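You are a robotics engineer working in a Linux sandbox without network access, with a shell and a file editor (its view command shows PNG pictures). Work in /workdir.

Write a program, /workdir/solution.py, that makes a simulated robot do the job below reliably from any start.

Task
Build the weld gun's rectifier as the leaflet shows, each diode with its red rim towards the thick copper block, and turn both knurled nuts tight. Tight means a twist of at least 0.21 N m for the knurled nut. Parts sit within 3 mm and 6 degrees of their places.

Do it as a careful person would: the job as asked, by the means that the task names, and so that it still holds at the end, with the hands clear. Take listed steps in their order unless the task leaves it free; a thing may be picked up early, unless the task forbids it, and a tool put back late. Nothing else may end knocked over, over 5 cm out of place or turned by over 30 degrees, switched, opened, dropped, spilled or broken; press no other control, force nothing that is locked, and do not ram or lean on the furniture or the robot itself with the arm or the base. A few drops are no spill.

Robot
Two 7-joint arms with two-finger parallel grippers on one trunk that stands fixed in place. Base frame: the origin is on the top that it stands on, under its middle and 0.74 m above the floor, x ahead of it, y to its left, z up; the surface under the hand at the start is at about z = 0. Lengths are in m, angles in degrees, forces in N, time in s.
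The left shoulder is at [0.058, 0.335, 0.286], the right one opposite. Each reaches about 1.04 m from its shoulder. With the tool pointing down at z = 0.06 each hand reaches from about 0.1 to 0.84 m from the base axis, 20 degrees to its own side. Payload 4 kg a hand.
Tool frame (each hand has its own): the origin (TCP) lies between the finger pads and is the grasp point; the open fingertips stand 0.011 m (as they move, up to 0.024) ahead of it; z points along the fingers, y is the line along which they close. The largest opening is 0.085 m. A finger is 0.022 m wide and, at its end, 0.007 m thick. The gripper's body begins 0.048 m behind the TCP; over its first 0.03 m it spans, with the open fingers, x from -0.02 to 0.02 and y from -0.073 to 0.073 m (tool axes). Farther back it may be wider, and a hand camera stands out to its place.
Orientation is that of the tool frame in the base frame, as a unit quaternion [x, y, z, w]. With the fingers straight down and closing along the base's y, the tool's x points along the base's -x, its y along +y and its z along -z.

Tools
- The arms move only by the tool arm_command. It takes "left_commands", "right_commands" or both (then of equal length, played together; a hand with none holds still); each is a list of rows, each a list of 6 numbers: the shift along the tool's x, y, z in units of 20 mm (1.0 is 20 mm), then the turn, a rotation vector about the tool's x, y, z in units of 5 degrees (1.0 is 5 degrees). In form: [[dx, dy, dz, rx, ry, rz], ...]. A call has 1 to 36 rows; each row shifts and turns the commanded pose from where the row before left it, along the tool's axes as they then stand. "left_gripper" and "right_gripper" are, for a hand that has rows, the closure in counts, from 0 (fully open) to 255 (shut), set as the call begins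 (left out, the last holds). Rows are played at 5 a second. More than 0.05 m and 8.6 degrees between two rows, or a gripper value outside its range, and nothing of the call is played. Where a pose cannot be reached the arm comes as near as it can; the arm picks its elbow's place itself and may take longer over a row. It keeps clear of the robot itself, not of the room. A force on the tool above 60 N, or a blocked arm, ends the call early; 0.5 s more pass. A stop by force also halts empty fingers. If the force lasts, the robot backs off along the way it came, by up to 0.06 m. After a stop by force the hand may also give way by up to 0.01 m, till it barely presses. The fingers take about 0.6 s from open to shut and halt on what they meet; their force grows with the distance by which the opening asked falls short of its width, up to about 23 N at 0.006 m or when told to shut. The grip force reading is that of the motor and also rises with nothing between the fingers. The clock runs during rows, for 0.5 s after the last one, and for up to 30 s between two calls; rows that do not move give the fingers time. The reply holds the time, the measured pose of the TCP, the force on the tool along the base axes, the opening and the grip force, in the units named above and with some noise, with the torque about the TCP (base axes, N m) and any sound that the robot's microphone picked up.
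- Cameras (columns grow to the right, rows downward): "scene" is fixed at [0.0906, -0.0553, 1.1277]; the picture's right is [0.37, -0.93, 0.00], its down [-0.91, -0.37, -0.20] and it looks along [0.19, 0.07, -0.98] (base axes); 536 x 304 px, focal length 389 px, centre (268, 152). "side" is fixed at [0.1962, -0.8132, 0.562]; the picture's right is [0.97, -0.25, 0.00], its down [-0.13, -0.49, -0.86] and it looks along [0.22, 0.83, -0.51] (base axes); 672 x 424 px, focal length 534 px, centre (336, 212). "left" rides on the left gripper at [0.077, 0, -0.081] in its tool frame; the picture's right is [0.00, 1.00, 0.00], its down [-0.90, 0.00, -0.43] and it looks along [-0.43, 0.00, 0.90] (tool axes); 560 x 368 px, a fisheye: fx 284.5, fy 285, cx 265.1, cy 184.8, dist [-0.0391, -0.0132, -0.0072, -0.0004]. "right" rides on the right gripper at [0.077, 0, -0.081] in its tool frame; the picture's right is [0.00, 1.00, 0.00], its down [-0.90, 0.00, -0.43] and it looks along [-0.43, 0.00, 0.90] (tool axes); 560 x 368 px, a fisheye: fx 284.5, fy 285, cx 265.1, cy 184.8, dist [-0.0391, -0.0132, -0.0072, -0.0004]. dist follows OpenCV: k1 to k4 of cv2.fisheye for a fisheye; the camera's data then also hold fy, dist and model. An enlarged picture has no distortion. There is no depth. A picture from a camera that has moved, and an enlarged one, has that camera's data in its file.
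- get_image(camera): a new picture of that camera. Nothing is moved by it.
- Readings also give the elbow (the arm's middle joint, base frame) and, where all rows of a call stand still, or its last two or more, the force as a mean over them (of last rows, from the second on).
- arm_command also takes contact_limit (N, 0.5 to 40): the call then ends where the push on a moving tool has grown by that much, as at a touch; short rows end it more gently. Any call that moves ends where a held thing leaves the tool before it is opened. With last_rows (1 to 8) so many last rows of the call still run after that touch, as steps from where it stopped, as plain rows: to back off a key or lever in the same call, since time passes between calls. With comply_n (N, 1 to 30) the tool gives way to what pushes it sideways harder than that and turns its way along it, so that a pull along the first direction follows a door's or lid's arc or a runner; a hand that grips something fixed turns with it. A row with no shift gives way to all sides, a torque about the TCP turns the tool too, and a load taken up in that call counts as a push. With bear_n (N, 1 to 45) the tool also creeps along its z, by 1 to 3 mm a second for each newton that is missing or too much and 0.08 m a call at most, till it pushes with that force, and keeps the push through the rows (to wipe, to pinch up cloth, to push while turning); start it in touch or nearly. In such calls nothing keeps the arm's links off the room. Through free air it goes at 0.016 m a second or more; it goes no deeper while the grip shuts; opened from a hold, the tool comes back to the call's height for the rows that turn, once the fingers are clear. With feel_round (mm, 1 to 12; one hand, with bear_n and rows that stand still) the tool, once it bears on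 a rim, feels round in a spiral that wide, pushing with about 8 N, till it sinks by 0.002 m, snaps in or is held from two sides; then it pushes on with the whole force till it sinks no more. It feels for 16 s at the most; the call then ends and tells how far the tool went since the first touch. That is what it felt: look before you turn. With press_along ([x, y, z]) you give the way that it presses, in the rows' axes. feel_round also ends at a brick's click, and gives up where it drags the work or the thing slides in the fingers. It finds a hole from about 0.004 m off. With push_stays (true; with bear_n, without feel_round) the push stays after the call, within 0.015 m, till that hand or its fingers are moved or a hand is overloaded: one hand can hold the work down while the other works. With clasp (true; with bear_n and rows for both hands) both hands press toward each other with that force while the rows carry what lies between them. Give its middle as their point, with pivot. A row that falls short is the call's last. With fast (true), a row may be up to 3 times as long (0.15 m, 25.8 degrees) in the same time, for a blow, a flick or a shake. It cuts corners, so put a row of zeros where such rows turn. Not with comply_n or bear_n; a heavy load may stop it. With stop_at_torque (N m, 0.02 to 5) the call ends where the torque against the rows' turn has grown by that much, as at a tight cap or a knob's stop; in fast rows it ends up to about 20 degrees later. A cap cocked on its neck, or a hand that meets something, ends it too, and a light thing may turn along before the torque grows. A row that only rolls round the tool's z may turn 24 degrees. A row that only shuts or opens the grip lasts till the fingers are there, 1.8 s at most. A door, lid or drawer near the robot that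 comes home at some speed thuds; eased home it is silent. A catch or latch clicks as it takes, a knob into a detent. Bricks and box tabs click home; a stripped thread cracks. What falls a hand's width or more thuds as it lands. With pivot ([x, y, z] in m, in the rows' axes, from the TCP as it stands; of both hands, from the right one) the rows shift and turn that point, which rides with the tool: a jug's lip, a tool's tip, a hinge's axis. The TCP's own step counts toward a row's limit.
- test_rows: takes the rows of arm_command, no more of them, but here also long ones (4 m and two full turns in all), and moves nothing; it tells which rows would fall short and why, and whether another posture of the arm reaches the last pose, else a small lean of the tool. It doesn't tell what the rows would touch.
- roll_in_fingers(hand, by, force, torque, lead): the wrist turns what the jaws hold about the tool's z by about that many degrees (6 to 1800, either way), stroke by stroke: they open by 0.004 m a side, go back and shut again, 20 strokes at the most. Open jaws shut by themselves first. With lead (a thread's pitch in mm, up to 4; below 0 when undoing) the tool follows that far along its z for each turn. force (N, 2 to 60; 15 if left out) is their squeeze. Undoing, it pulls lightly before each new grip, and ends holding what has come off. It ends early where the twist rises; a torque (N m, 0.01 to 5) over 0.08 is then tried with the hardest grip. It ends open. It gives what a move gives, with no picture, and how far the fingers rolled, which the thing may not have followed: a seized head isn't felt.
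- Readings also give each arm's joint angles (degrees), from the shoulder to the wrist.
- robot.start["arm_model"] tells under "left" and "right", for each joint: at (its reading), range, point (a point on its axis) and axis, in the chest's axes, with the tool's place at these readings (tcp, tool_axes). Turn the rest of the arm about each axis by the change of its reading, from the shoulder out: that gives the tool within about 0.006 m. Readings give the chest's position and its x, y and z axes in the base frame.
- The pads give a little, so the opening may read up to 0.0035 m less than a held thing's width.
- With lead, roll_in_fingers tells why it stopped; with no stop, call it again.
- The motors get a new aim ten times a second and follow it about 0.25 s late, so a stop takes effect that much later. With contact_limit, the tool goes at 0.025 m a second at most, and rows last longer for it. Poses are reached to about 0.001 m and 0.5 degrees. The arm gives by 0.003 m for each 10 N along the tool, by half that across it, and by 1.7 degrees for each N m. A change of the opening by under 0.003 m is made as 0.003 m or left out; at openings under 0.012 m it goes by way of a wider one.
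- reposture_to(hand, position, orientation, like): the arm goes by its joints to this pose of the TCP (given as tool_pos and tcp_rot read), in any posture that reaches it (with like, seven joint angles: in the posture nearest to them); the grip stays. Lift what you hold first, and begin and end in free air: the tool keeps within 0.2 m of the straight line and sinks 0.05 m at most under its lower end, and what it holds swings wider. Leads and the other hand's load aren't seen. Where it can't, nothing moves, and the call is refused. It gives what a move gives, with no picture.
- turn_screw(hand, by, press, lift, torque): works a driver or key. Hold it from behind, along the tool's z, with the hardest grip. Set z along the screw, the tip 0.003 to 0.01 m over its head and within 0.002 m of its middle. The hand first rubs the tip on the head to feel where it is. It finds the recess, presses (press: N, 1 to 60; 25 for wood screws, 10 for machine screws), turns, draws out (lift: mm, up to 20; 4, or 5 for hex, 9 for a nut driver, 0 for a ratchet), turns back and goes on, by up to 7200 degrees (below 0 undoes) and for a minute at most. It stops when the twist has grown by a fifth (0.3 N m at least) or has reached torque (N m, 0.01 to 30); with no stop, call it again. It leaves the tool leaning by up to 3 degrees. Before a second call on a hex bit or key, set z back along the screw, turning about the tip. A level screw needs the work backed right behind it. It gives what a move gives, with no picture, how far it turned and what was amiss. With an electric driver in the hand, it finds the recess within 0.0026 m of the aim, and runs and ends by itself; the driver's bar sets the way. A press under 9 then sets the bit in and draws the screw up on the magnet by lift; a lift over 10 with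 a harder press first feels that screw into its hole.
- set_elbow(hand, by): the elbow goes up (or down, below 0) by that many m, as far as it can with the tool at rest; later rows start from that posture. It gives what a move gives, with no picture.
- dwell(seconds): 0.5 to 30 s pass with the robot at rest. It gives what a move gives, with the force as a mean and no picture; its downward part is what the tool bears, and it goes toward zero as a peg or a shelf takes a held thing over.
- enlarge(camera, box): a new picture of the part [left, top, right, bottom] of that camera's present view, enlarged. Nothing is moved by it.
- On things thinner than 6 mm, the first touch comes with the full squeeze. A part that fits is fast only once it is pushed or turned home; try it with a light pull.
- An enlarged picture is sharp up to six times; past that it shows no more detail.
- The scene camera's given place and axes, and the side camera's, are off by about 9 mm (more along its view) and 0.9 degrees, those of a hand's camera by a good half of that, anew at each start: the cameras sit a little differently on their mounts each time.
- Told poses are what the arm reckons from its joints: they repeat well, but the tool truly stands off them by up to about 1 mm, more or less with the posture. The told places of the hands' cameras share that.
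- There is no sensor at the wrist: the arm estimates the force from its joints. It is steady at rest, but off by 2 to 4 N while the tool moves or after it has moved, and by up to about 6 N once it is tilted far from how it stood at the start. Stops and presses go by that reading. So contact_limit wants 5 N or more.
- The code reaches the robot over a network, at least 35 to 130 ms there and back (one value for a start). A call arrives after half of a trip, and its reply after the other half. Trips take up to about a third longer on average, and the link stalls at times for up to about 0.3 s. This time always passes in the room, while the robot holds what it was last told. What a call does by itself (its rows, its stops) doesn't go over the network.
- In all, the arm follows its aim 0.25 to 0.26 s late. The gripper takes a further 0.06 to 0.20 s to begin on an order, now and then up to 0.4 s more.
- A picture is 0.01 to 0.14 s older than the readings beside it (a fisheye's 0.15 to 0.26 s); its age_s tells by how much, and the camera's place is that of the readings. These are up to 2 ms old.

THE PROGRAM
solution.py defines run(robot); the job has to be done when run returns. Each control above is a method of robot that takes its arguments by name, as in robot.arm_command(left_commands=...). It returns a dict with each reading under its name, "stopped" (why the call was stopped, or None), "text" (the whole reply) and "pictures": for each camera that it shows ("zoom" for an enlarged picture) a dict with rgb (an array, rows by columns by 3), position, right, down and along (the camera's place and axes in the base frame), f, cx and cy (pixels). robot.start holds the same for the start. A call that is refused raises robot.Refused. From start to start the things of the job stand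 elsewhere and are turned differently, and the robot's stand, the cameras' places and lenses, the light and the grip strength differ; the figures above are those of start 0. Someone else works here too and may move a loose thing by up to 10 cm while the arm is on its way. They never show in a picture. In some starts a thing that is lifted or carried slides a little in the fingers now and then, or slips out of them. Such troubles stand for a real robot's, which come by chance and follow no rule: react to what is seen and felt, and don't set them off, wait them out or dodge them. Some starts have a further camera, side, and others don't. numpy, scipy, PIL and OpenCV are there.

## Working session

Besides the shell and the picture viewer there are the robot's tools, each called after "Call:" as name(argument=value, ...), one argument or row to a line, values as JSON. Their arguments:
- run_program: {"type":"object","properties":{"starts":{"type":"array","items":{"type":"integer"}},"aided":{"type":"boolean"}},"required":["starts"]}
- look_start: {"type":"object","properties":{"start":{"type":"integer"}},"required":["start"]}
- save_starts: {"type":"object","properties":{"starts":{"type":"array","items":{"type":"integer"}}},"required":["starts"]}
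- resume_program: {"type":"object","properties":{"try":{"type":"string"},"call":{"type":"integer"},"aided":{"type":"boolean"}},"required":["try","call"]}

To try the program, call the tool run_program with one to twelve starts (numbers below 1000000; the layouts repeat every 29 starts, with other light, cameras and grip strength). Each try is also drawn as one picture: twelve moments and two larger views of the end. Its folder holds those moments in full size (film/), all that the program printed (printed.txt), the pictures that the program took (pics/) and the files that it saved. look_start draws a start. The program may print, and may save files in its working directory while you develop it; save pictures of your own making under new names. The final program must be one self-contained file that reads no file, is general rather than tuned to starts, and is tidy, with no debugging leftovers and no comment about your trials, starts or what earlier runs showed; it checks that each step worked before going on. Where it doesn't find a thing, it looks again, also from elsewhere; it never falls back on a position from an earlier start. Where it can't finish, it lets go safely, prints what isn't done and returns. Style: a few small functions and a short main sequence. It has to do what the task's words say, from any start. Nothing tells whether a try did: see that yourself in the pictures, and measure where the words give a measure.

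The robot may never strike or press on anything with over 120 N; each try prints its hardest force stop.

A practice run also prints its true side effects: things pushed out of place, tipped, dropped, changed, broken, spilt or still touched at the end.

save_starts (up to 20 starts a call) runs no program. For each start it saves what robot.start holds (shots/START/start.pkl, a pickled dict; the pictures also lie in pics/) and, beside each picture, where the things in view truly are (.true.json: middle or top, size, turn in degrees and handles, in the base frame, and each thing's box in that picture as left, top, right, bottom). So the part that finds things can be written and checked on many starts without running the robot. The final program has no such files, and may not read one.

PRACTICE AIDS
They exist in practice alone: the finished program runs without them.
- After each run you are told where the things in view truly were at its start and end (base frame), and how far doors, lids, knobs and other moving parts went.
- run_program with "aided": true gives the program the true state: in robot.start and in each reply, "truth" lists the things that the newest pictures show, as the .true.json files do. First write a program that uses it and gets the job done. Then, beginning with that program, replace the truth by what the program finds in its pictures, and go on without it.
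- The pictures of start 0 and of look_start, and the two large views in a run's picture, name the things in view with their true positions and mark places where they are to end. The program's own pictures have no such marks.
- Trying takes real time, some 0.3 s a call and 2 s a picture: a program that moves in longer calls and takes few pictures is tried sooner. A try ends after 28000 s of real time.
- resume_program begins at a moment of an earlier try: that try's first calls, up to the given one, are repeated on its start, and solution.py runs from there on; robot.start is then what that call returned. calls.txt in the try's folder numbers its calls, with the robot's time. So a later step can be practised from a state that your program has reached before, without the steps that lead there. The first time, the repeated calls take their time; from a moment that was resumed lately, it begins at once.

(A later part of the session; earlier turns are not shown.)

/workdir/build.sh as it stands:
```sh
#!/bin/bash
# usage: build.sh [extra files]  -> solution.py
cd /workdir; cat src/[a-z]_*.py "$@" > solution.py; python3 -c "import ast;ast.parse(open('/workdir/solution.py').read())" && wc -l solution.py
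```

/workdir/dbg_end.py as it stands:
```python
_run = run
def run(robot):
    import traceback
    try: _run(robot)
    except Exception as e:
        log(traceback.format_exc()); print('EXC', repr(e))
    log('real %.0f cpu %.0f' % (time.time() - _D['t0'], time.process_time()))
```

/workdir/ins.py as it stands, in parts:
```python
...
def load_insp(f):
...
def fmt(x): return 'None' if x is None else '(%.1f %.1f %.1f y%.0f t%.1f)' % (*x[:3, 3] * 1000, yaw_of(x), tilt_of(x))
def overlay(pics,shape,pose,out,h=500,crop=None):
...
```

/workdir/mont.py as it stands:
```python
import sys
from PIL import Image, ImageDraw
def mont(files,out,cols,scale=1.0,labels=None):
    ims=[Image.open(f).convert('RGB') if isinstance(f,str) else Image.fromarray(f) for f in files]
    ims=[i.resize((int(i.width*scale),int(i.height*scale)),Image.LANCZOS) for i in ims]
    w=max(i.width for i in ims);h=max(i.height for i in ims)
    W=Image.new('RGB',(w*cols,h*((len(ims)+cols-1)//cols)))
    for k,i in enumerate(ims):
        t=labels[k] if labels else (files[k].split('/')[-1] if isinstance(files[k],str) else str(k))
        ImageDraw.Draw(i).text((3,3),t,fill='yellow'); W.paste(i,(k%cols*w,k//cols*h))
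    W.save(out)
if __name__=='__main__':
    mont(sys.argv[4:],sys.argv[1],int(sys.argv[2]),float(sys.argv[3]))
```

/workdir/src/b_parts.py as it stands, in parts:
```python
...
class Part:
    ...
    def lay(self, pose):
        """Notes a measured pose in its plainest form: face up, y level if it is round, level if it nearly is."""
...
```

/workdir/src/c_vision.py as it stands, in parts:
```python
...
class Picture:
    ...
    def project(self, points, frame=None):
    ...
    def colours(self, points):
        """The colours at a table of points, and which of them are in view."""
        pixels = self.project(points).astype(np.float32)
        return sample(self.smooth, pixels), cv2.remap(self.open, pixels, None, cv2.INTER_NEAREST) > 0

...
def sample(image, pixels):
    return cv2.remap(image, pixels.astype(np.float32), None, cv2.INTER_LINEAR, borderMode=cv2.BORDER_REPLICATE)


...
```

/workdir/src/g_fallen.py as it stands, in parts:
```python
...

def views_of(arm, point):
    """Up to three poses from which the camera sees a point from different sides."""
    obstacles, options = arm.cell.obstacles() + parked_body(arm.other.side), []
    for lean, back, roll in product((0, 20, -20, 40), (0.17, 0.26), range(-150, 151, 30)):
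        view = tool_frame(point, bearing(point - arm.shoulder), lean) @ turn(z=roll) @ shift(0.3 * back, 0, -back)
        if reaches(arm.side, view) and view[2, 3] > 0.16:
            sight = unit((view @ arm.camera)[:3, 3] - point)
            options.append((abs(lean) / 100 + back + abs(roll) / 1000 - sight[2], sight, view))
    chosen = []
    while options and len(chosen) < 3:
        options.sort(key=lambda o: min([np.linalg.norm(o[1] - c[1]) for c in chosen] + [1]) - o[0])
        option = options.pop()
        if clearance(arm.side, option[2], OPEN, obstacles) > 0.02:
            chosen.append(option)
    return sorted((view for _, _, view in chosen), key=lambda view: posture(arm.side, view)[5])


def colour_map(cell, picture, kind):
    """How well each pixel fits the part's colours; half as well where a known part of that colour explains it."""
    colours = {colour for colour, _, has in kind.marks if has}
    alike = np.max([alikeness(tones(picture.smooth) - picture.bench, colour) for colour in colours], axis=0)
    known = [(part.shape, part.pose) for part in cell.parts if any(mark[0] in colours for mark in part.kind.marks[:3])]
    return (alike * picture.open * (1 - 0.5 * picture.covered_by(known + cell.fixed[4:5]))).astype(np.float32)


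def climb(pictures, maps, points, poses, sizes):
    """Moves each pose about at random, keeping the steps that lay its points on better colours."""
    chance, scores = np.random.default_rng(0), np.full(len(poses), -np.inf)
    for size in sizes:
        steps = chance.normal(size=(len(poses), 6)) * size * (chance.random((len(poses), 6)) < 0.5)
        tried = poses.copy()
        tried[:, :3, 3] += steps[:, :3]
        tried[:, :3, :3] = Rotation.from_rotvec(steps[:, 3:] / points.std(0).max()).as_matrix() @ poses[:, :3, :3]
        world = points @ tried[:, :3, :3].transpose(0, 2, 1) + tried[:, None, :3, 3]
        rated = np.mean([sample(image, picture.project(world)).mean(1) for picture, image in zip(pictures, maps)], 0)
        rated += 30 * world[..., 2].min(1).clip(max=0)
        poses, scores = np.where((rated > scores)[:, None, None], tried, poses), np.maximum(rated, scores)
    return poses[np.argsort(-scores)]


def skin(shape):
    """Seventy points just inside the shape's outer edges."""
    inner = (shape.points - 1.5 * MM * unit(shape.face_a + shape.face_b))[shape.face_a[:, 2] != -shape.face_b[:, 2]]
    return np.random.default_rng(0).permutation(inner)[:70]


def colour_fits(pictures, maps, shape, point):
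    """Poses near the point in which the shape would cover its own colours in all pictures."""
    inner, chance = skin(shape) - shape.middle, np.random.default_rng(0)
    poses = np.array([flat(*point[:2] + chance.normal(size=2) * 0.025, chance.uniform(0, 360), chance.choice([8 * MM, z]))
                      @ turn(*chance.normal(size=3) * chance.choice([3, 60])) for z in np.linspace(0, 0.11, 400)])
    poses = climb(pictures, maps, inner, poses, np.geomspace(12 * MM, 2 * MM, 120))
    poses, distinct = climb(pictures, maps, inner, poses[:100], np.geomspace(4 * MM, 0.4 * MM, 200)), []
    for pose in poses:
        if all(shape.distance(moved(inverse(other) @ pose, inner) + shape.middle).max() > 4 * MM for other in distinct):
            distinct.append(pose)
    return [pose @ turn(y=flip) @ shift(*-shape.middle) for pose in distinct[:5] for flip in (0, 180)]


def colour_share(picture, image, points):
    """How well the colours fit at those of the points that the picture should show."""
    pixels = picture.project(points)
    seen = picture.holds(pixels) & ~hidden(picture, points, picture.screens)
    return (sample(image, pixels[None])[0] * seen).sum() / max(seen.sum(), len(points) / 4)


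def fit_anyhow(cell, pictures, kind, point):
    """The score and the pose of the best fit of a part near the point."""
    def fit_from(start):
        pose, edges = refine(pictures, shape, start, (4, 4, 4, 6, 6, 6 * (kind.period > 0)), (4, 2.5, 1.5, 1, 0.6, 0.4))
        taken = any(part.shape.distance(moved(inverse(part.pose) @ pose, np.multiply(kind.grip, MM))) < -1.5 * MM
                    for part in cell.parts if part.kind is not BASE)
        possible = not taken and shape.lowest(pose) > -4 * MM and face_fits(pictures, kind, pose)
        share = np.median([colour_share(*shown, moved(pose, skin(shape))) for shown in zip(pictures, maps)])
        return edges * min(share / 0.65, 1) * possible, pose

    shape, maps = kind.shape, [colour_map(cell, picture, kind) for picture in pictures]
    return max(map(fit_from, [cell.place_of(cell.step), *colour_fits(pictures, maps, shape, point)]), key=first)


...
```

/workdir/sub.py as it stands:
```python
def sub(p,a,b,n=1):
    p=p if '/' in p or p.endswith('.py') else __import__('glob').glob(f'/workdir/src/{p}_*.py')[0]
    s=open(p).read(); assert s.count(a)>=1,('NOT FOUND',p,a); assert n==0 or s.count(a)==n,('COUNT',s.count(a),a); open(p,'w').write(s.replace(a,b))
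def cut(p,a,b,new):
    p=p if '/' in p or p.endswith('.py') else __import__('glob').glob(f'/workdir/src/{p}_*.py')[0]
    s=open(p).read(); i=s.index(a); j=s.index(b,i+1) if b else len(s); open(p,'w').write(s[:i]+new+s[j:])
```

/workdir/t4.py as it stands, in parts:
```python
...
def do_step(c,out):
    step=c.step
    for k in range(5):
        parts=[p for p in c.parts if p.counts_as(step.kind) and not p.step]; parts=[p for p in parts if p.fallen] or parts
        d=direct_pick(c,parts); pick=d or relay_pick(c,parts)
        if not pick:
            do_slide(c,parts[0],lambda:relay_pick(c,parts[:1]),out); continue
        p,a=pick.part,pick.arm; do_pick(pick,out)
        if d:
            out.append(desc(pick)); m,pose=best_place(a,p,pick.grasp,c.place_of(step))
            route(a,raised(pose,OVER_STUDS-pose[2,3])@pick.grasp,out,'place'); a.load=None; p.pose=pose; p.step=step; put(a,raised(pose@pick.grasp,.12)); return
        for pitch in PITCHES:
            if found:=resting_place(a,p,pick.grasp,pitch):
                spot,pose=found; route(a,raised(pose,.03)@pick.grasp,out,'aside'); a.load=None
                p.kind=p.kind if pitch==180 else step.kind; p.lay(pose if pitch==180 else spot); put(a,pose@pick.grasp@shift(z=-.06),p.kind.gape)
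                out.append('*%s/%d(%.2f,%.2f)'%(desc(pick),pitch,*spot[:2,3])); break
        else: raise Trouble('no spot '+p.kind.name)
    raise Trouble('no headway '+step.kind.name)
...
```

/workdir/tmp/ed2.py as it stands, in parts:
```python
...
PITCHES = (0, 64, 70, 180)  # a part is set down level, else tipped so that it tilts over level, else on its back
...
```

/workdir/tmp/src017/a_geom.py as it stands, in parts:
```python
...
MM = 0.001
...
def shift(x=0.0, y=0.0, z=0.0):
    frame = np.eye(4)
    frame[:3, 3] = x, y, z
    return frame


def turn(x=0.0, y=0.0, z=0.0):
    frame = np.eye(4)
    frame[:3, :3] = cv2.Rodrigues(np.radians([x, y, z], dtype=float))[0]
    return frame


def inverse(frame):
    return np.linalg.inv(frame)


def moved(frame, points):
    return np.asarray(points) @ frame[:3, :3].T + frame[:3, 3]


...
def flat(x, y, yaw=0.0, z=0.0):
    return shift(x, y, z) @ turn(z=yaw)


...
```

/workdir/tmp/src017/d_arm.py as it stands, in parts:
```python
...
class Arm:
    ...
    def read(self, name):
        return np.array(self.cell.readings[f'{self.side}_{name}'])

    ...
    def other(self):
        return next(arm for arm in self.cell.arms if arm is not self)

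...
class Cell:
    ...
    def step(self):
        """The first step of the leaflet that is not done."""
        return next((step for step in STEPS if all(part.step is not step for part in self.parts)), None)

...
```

```bash
cd /workdir && python3 - <<'E'
from sub import *
sub('t4.py',"for pitch in PITCHES:","for pitch in p.kind.pitches:")
sub('t4.py',"spot,pose=found;","pose,rest=found; spot=rest.pose;")
sub('t4.py',"p.kind=p.kind if pitch==180 else step.kind; p.lay(pose if pitch==180 else spot);","p.kind=rest.kind; p.fallen=True; p.lay(spot);")
E
cat > tmp/z5.py <<'E'
exec(open('/workdir/ins.py').read())
cases='0:84 0:133 0:159 0:187 0:191 0:79 102:83 102:134 102:142 102:148 103:152 103:185 103:184 103:218 103:438 106:98 106:126 106:148 108:60 108:64 108:99 108:248 109:87 109:182 11:96 11:524 3:81 3:180'.split()
for cs in cases[int(sys.argv[1])::2]:
    s,n=cs.split(':'); c,pics,kind,pt,pose=load_insp('runs/017_start%s/insp%03d.pkl'%(s,int(n)))
    t=time.time(); sc,p=fit_anyhow(c,pics,kind,pt); print(cs,kind.name,'%.2f'%sc,fmt(p),'was',fmt(pose),'%.1fs'%(time.time()-t),flush=True)
E
python3 tmp/z5.py 0 > tmp/z5a.txt & python3 tmp/z5.py 1; wait; cat tmp/z5a.txt
```

```text
0:133 turned diode 0.45 (484.0 30.8 4.2 y105 t9.1) was (485.3 32.2 0.5 y143 t3.8) 1.6s
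0:187 thin copper plate 0.35 (520.8 253.3 62.2 y93 t115.2) was (544.3 269.2 63.5 y159 t65.1) 2.1s
0:79 thin copper plate 0.85 (313.4 455.6 -0.1 y20 t0.3) was (319.1 445.4 26.1 y-159 t124.3) 1.9s
102:134 thin copper plate 0.13 (734.0 -41.2 66.0 y-0 t121.8) was (809.7 -125.9 128.3 y109 t47.4) 2.0s
102:148 thin copper plate 0.79 (341.8 9.8 11.7 y165 t174.2) was (341.7 9.9 11.7 y165 t174.3) 2.3s
103:185 thin copper plate 0.75 (56.5 149.5 18.3 y24 t0.1) was (56.5 149.5 18.3 y24 t0.1) 2.0s
103:218 thick copper block 0.34 (521.1 41.1 51.5 y-85 t95.8) was (525.9 11.3 55.6 y-81 t95.9) 2.0s
106:98 thin copper plate 0.22 (407.3 396.4 23.3 y23 t128.7) was (410.6 386.8 0.5 y-157 t0.5) 1.6s
106:148 diode 0.90 (308.8 365.1 0.2 y144 t0.3) was (308.6 365.3 0.6 y122 t1.6) 1.5s
108:64 sleeve 0.23 (167.2 190.4 8.7 y109 t74.5) was (202.8 194.4 8.1 y98 t90.1) 1.1s
108:248 diode 0.91 (116.2 95.6 17.6 y-34 t0.5) was (115.8 95.9 17.8 y-1 t1.8) 1.7s
109:182 diode 0.67 (538.3 -219.4 17.4 y38 t3.6) was (538.3 -218.2 18.8 y30 t11.9) 1.7s
11:524 diode 0.85 (355.0 55.5 17.2 y-105 t1.9) was (355.4 55.1 17.6 y-107 t5.1) 1.9s
3:180 thin copper plate 0.73 (218.6 388.1 0.4 y145 t0.2) was (218.6 388.1 0.4 y145 t0.2) 1.9s
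0:84 thin copper plate 0.14 (544.7 125.1 52.0 y-71 t92.4) was (521.7 148.8 51.5 y-78 t95.2) 2.0s
0:159 thin copper plate 0.38 (532.8 108.1 50.1 y-77 t95.0) was (536.0 75.7 52.0 y-83 t95.7) 1.9s
0:191 thin copper plate 0.83 (313.3 455.6 -0.6 y19 t0.5) was (313.1 456.1 10.5 y-160 t174.0) 1.8s
102:83 sleeve 0.83 (378.8 -76.3 87.7 y-61 t179.9) was (378.9 -76.3 87.7 y-120 t179.9) 1.2s
102:142 thin copper plate 0.21 (319.0 46.8 43.6 y20 t118.2) was (319.8 51.4 -0.7 y4 t0.6) 1.9s
103:152 insulating board 0.56 (392.6 247.4 9.9 y90 t23.3) was (393.4 247.4 8.7 y90 t19.3) 1.5s
103:184 thin copper plate 0.78 (56.5 149.2 18.0 y24 t0.4) was (70.0 131.9 56.5 y21 t93.3) 1.9s
103:438 thick copper block 0.06 (585.4 82.5 51.3 y102 t135.1) was (575.3 105.3 108.3 y-73 t118.5) 2.5s
106:126 thin copper plate 0.31 (329.2 214.3 28.7 y8 t112.8) was (318.3 -11.9 18.2 y165 t1.4) 2.0s
108:60 sleeve 0.27 (187.3 192.7 8.3 y97 t44.0) was (117.0 48.9 12.5 y100 t0.3) 1.3s
108:99 insulating board 0.75 (427.2 249.7 14.9 y90 t0.2) was (427.1 249.7 18.9 y-90 t179.8) 1.6s
109:87 thin copper plate 0.18 (829.1 -281.3 45.8 y2 t133.0) was (539.5 -223.9 16.5 y120 t0.3) 1.6s
11:96 thin copper plate 0.39 (517.1 -46.8 49.2 y95 t83.2) was (352.2 56.3 16.2 y169 t0.5) 1.6s
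3:81 thin copper plate 0.70 (218.6 387.9 0.1 y145 t0.6) was (218.6 387.9 15.0 y-35 t170.0) 1.5s
```

```bash
cd /workdir && cat > tmp/z6.py <<'E'
exec(open('/workdir/ins.py').read())
for cs in '0:133 106:98 108:64 102:142 103:152'.split():
    s,n=cs.split(':'); c,pics,kind,pt,pose=load_insp('runs/017_start%s/insp%03d.pkl'%(s,int(n)))
    maps=[colour_map(c,p,kind) for p in pics]; sh=kind.shape
    rate=lambda q:np.mean([sample(m,p.project(moved(q,skin(sh)))[None]).mean() for p,m in zip(pics,maps)])
    print(cs,pt,'true',fmt(pose),'%.2f'%rate(pose))
    for q in colour_fits(pics,maps,sh,pt)[::2]: print('    ',fmt(q),'%.2f'%rate(q))
    overlay(pics,sh,pose,'tmp/o%s.png'%n,h=300)
E
python3 tmp/z6.py; python3 mont.py tmp/o.png 2 0.9 tmp/o133.png tmp/o98.png tmp/o64.png tmp/o142.png tmp/o152.png
```

```text
0:133 [0.48  0.036 0.01 ] true (485.3 32.2 0.5 y143 t3.8) 0.71
     (484.7 31.4 4.4 y105 t14.1) 0.85
     (484.0 30.3 7.3 y55 t22.4) 0.84
     (484.0 36.1 20.0 y176 t148.4) 0.84
     (486.0 31.4 9.7 y144 t30.6) 0.83
     (486.1 29.2 16.0 y97 t49.3) 0.82
106:98 [0.376 0.352 0.01 ] true (410.6 386.8 0.5 y-157 t0.5) 0.77
     (413.9 380.0 24.1 y-176 t82.6) 0.82
     (400.6 368.6 24.5 y-158 t112.2) 0.82
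     (411.4 389.7 17.2 y-157 t48.8) 0.81
     (404.8 395.0 43.6 y-147 t106.0) 0.81
     (408.5 382.9 24.7 y25 t73.0) 0.80
108:64 [0.188 0.192 0.01 ] true (202.8 194.4 8.1 y98 t90.1) 0.99
     (167.9 190.2 6.6 y-52 t85.0) 0.84
     (239.1 169.7 23.0 y89 t101.2) 0.82
     (237.3 173.9 29.0 y-72 t105.4) 0.77
     (169.5 190.2 7.3 y88 t66.0) 0.76
     (237.8 170.3 46.6 y-112 t121.7) 0.76
102:142 [0.32  0.056 0.01 ] true (319.8 51.4 -0.7 y4 t0.6) 0.76
     (321.1 39.4 27.3 y-175 t117.6) 0.82
     (319.1 41.5 28.0 y-176 t114.5) 0.81
     (319.7 57.9 19.9 y13 t44.2) 0.81
     (319.4 48.0 42.9 y19 t114.0) 0.81
     (317.4 62.5 24.2 y26 t67.2) 0.79
103:152 [0.392 0.224 0.01 ] true (393.4 247.4 8.7 y90 t19.3) 0.97
     (392.6 247.8 9.4 y90 t20.3) 1.00
     (392.4 246.8 12.0 y89 t29.4) 0.94
     (383.6 248.6 24.0 y95 t113.6) 0.83
     (390.3 247.0 22.6 y88 t61.0) 0.82
     (400.5 248.9 24.8 y90 t77.2) 0.81
```

View /workdir/tmp/o.png

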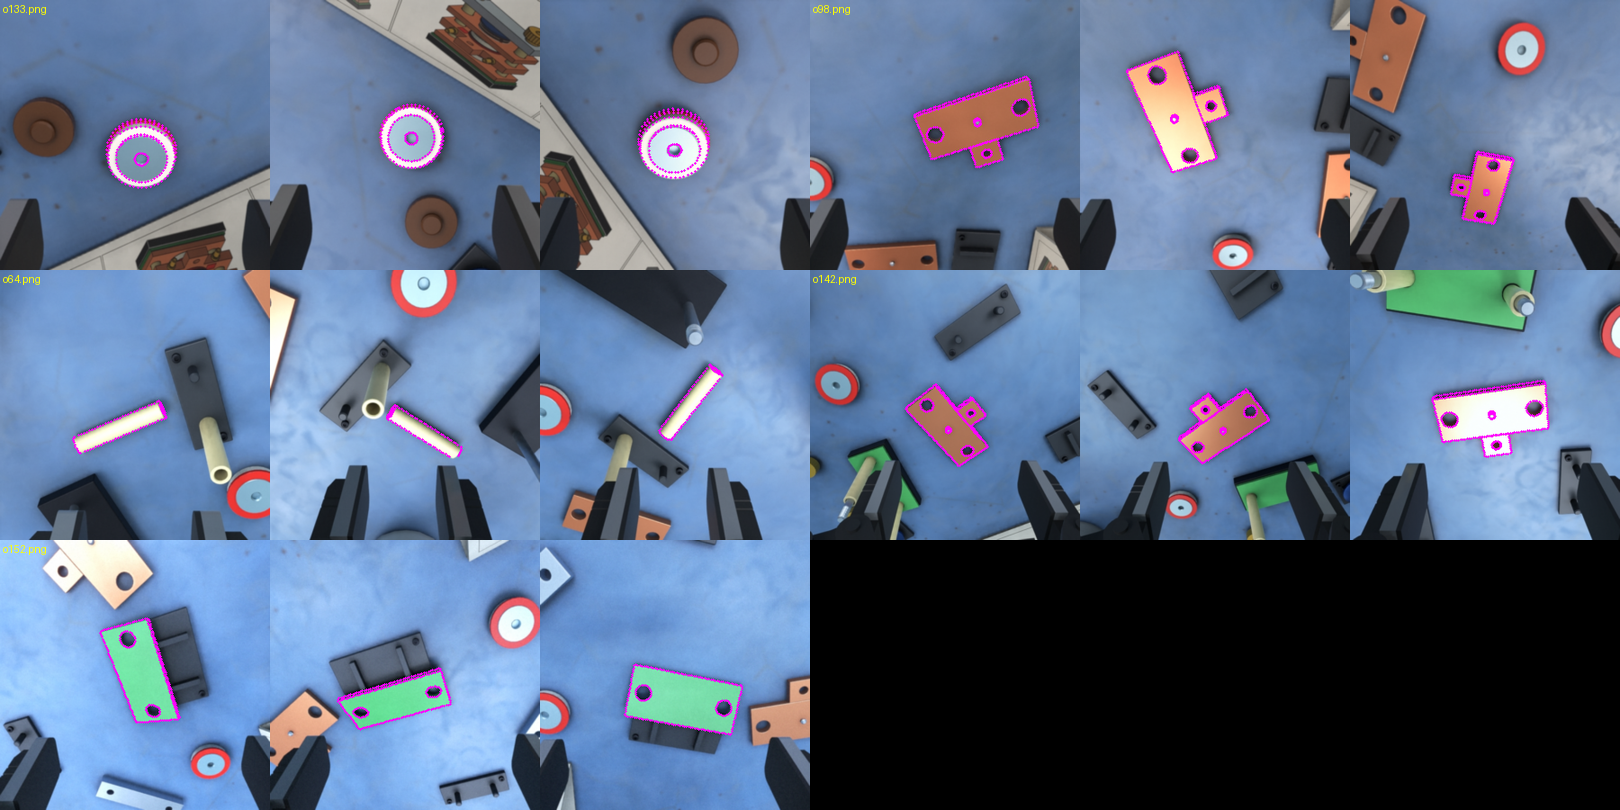

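```bash
cd /workdir && python3 - <<'E'
from sub import *
cut('g',"def climb","def skin",'''def overlap(picture, image, points):
    """For each set of points, how well the area that they span and the patch of colour cover each other."""
    pixels = picture.project(points)
    off = pixels - pixels.mean(1, keepdims=True)
    area = np.sqrt(np.linalg.det(off.transpose(0, 2, 1) @ off).clip(0))
    distance = np.linalg.norm(points.mean(1) - picture.frame[:3, 3], axis=1)
    return sample(image, pixels).mean(1) ** 1.5 * np.sqrt(area) * distance / picture.focal[0]


def climb(pictures, maps, points, poses, sizes):
    """Moves each pose about at random, keeping the steps that lay its points better on the colours."""
    chance, scores = np.random.default_rng(SEED), np.full(len(poses), -np.inf)
    for size in sizes:
        steps = chance.normal(size=(len(poses), 6)) * size * (chance.random((len(poses), 6)) < 0.5)
        tried = poses.copy()
        tried[:, :3, 3] += steps[:, :3]
        tried[:, :3, :3] = Rotation.from_rotvec(steps[:, 3:] / points.std(0).max()).as_matrix() @ poses[:, :3, :3]
        world = points @ tried[:, :3, :3].transpose(0, 2, 1) + tried[:, None, :3, 3]
        rated = np.mean([overlap(picture, image, world) for picture, image in zip(pictures, maps)], 0)
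        rated *= 1 + 30 * world[..., 2].min(1).clip(max=0)
        poses, scores = np.where((rated > scores)[:, None, None], tried, poses), np.maximum(rated, scores)
    return poses[np.argsort(-scores)]


''')
sub('g',"default_rng(0)","default_rng(SEED)",0)
E
cat > tmp/z7.py <<'E'
exec(open('/workdir/ins.py').read())
from multiprocessing import Pool
cv2.setNumThreads(1)
cases='0:133 0:79 102:83 102:142 102:148 103:152 103:156 103:162 103:185 106:98 106:134 106:148 108:64 108:71 108:75 108:99 108:111 108:248 109:182 11:524 3:81 3:180'.split()
exec(sys.argv[1] if len(sys.argv)>1 else '')
def one(cs):
    global SEED
    s,n=cs.split(':'); c,pics,kind,pt,pose=load_insp('runs/017_start%s/insp%03d.pkl'%(s,int(n))); out=[]; t=time.time()
    for SEED in range(4):
        sc,p=fit_anyhow(c,pics,kind,pt); out.append(sc)
    return cs,kind.name,np.round(out,2),fmt(p),round((time.time()-t)/4,1)
with Pool(2) as P: res=P.map(one,cases,1)
for r in res: print(*r)
a=np.array([r[2] for r in res]); print('bad',(a<a.max(1,keepdims=True)-.12).sum(),'lost',(a<.5).sum(),'mean',a.mean())
E
OMP_NUM_THREADS=1 OPENBLAS_NUM_THREADS=1 python3 tmp/z7.py
```

```text
0:133 turned diode [0.74 0.73 0.75 0.74] (484.3 32.6 1.3 y-20 t2.7) 1.9
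0:79 thin copper plate [0.85 0.85 0.49 0.85] (313.4 455.6 -0.1 y20 t0.3) 2.2
102:83 sleeve [0.86 0.84 0.84 0.84] (378.9 -76.3 87.7 y-100 t180.0) 1.6
102:142 thin copper plate [0.09 0.75 0.75 0.75] (319.8 51.4 -0.7 y4 t0.6) 2.3
102:148 thin copper plate [0.79 0.79 0.79 0.74] (341.7 9.3 11.3 y165 t175.5) 2.2
103:152 insulating board [0.87 0.87 0.87 0.86] (393.4 247.4 8.7 y-90 t19.3) 1.9
103:156 insulating board [0.92 0.92 0.92 0.92] (296.5 252.1 3.9 y86 t179.8) 1.9
103:162 insulating board [0.97 0.96 0.96 0.96] (127.3 97.5 1.2 y10 t0.4) 2.1
103:185 thin copper plate [0.75 0.75 0.75 0.75] (56.5 149.5 18.3 y24 t0.1) 2.1
106:98 thin copper plate [0.74 0.74 0.49 0.75] (410.6 386.8 0.4 y-157 t0.4) 2.3
106:134 thin copper plate [0.67 0.67 0.67 0.67] (331.6 200.3 0.2 y-172 t0.3) 2.4
106:148 diode [0.92 0.91 0.9  0.91] (308.9 365.0 0.2 y-148 t0.7) 2.1
108:64 sleeve [0.76 0.78 0.78 0.78] (128.5 184.3 8.0 y98 t90.0) 1.6
108:71 sleeve [0.86 0.84 0.88 0.85] (419.2 75.7 7.4 y165 t90.2) 1.6
108:75 sleeve [0.81 0.81 0.82 0.83] (412.5 101.5 7.0 y166 t90.5) 1.4
108:99 insulating board [0.75 0.75 0.75 0.75] (427.2 249.7 14.9 y90 t0.2) 2.1
108:111 thin copper plate [0.76 0.77 0.76 0.77] (325.4 231.4 0.1 y-71 t0.4) 2.3
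108:248 diode [0.92 0.91 0.91 0.91] (116.1 95.6 17.6 y-39 t0.5) 2.5
109:182 diode [0.79 0.78 0.79 0.8 ] (538.4 -220.5 16.2 y-77 t1.1) 2.3
11:524 diode [0.89 0.87 0.86 0.87] (354.8 55.2 17.0 y11 t0.2) 2.6
3:81 thin copper plate [0.69 0.69 0.19 0.7 ] (218.6 387.9 0.1 y145 t0.6) 2.3
3:180 thin copper plate [0.73 0.73 0.45 0.73] (218.6 388.1 0.4 y145 t0.2) 2.3
bad 5 lost 5 mean 0.7834090909090908
```

```bash
cd /workdir && python3 - <<'E'
from sub import *
sub('g',"    chance, scores = np.random.default_rng(SEED), np.full(len(poses), -np.inf)\n","    scores = np.full(len(poses), -np.inf)\n")
sub('g',"    return np.random.default_rng(SEED).permutation(inner)[:70]","    return CHANCE.permutation(inner)[:70]")
cut('g',"def colour_fits","def colour_share",'''def colour_fits(pictures, maps, kind, point):
    """Poses near the point in which the part would cover its own colours in all pictures, each also turned about."""
    shape, distinct = kind.shape, []
    inner = skin(shape) - shape.middle
    poses = np.array([flat(*CHANCE.normal(point[:2], 0.025), CHANCE.uniform(0, 360), CHANCE.choice([8 * MM, z]))
                      @ turn(*CHANCE.normal(size=3) * CHANCE.choice([3, 60])) for z in np.linspace(0, 0.11, 600)])
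    poses = climb(pictures, maps, inner, poses, np.geomspace(12 * MM, 2 * MM, 120))
    for pose in climb(pictures, maps, inner, poses[:100], np.geomspace(4 * MM, 0.4 * MM, 200)):
        if all(shape.distance(moved(inverse(other) @ pose, inner) + shape.middle).max() > 4 * MM for other in distinct):
            distinct.append(pose)
    return [pose @ shift(*-shape.middle) @ face @ turn(z=yaw)
            for pose in distinct[:5] for face in (np.eye(4), kind.over) for yaw in kind.yaws]


''')
sub('g',"chance.","CHANCE.",0)
sub('g',"*colour_fits(pictures, maps, shape, point)]","*colour_fits(pictures, maps, kind, point)]")
sub('g',"def views_of(arm, point):","CHANCE = np.random.default_rng(0)\n\n\ndef views_of(arm, point):")
E
sed -i 's/for SEED in range(4)/for SEED in range(6)/; s#/4,1#/6,1#' tmp/z7.py; OMP_NUM_THREADS=1 OPENBLAS_NUM_THREADS=1 python3 tmp/z7.py
```

```text
0:133 turned diode [0.74 0.74 0.73 0.74 0.37 0.75] (484.3 32.6 1.2 y39 t2.7) 2.9
0:79 thin copper plate [0.85 0.85 0.85 0.85 0.85 0.85] (313.4 455.6 -0.1 y20 t0.3) 3.9
102:83 sleeve [0.84 0.85 0.82 0.82 0.83 0.86] (378.8 -76.3 87.7 y-97 t180.0) 2.3
102:142 thin copper plate [0.75 0.75 0.75 0.77 0.74 0.74] (319.7 51.5 -0.6 y4 t0.8) 4.3
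102:148 thin copper plate [0.81 0.8  0.79 0.79 0.79 0.8 ] (341.8 9.8 11.7 y165 t174.2) 4.8
103:152 insulating board [0.86 0.87 0.86 0.87 0.86 0.87] (393.4 247.4 8.7 y-90 t19.3) 3.0
103:156 insulating board [0.92 0.92 0.92 0.92 0.92 0.92] (296.5 252.1 3.9 y-94 t179.8) 2.7
103:162 insulating board [0.96 0.96 0.96 0.96 0.96 0.96] (127.3 97.5 1.2 y-170 t0.4) 3.0
103:185 thin copper plate [0.75 0.75 0.77 0.75 0.75 0.75] (56.5 149.5 18.3 y24 t0.1) 3.5
106:98 thin copper plate [0.73 0.73 0.52 0.74 0.73 0.74] (410.6 386.8 0.5 y-157 t0.4) 4.5
106:134 thin copper plate [0.67 0.67 0.67 0.67 0.67 0.67] (331.6 200.3 0.2 y-172 t0.4) 3.6
106:148 diode [0.92 0.91 0.91 0.92 0.91 0.91] (308.8 365.0 0.2 y-97 t0.3) 2.8
108:64 sleeve [0.77 0.76 0.76 0.78 0.76 0.76] (128.5 184.2 8.1 y97 t90.1) 2.2
108:71 sleeve [0.86 0.84 0.84 0.84 0.83 0.81] (419.4 76.1 7.2 y165 t90.1) 2.2
108:75 sleeve [0.82 0.82 0.81 0.81 0.82 0.84] (412.5 101.5 7.0 y-14 t90.6) 2.0
108:99 insulating board [0.75 0.75 0.75 0.75 0.75 0.75] (427.1 249.7 18.9 y90 t179.8) 2.8
108:111 thin copper plate [0.76 0.76 0.76 0.76 0.77 0.76] (325.4 231.4 0.1 y-71 t0.4) 4.1
108:248 diode [0.91 0.9  0.92 0.9  0.91 0.91] (116.1 95.6 17.6 y-7 t0.3) 3.2
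109:182 diode [0.78 0.79 0.77 0.78 0.79 0.78] (538.5 -220.4 16.1 y-96 t0.8) 3.1
11:524 diode [0.86 0.87 0.88 0.86 0.88 0.86] (355.0 55.3 17.2 y-59 t1.9) 3.5
3:81 thin copper plate [0.7  0.7  0.69 0.7  0.7  0.69] (218.6 387.9 0.1 y145 t0.6) 3.9
3:180 thin copper plate [0.73 0.73 0.73 0.73 0.73 0.73] (218.6 388.1 0.4 y145 t0.2) 3.5
bad 2 lost 1 mean 0.8004545454545453
```

```bash
cd /workdir && ./build.sh dbg.py dbg_end.py && (OMP_NUM_THREADS=1 OPENBLAS_NUM_THREADS=1 timeout 400 python3 t4.py 0 27 8 2>&1 | tail -5)
```

```text
1924 solution.py
0 r r r r r r HIGH-aside *r-47!1/65(0.32,0.00) r l l r r r l 30s
27 [slide plate r g42 y90 d0.07 t0] r r r r r r *r-47/65(0.60,0.00) r r r l10 *r55/0(0.52,0.00) r *l20/0(0.40,0.00) r *r30/0(0.40,0.00) r 50s
8 r r10 l l l l HIGH-aside *l-47/65(0.20,-0.08) l [slide plate r!4 g30 y0 d0.04 t0] r r r r l *r-10/0(0.28,0.04) l 46s
{'t': (np.float64(0.56), np.float64(1.88)), 'rows': (np.float64(23.96), np.int64(38)), 'high': (np.float64(13.43), np.int64(35)), 'over': (np.float64(1.13), np.int64(13))}
```

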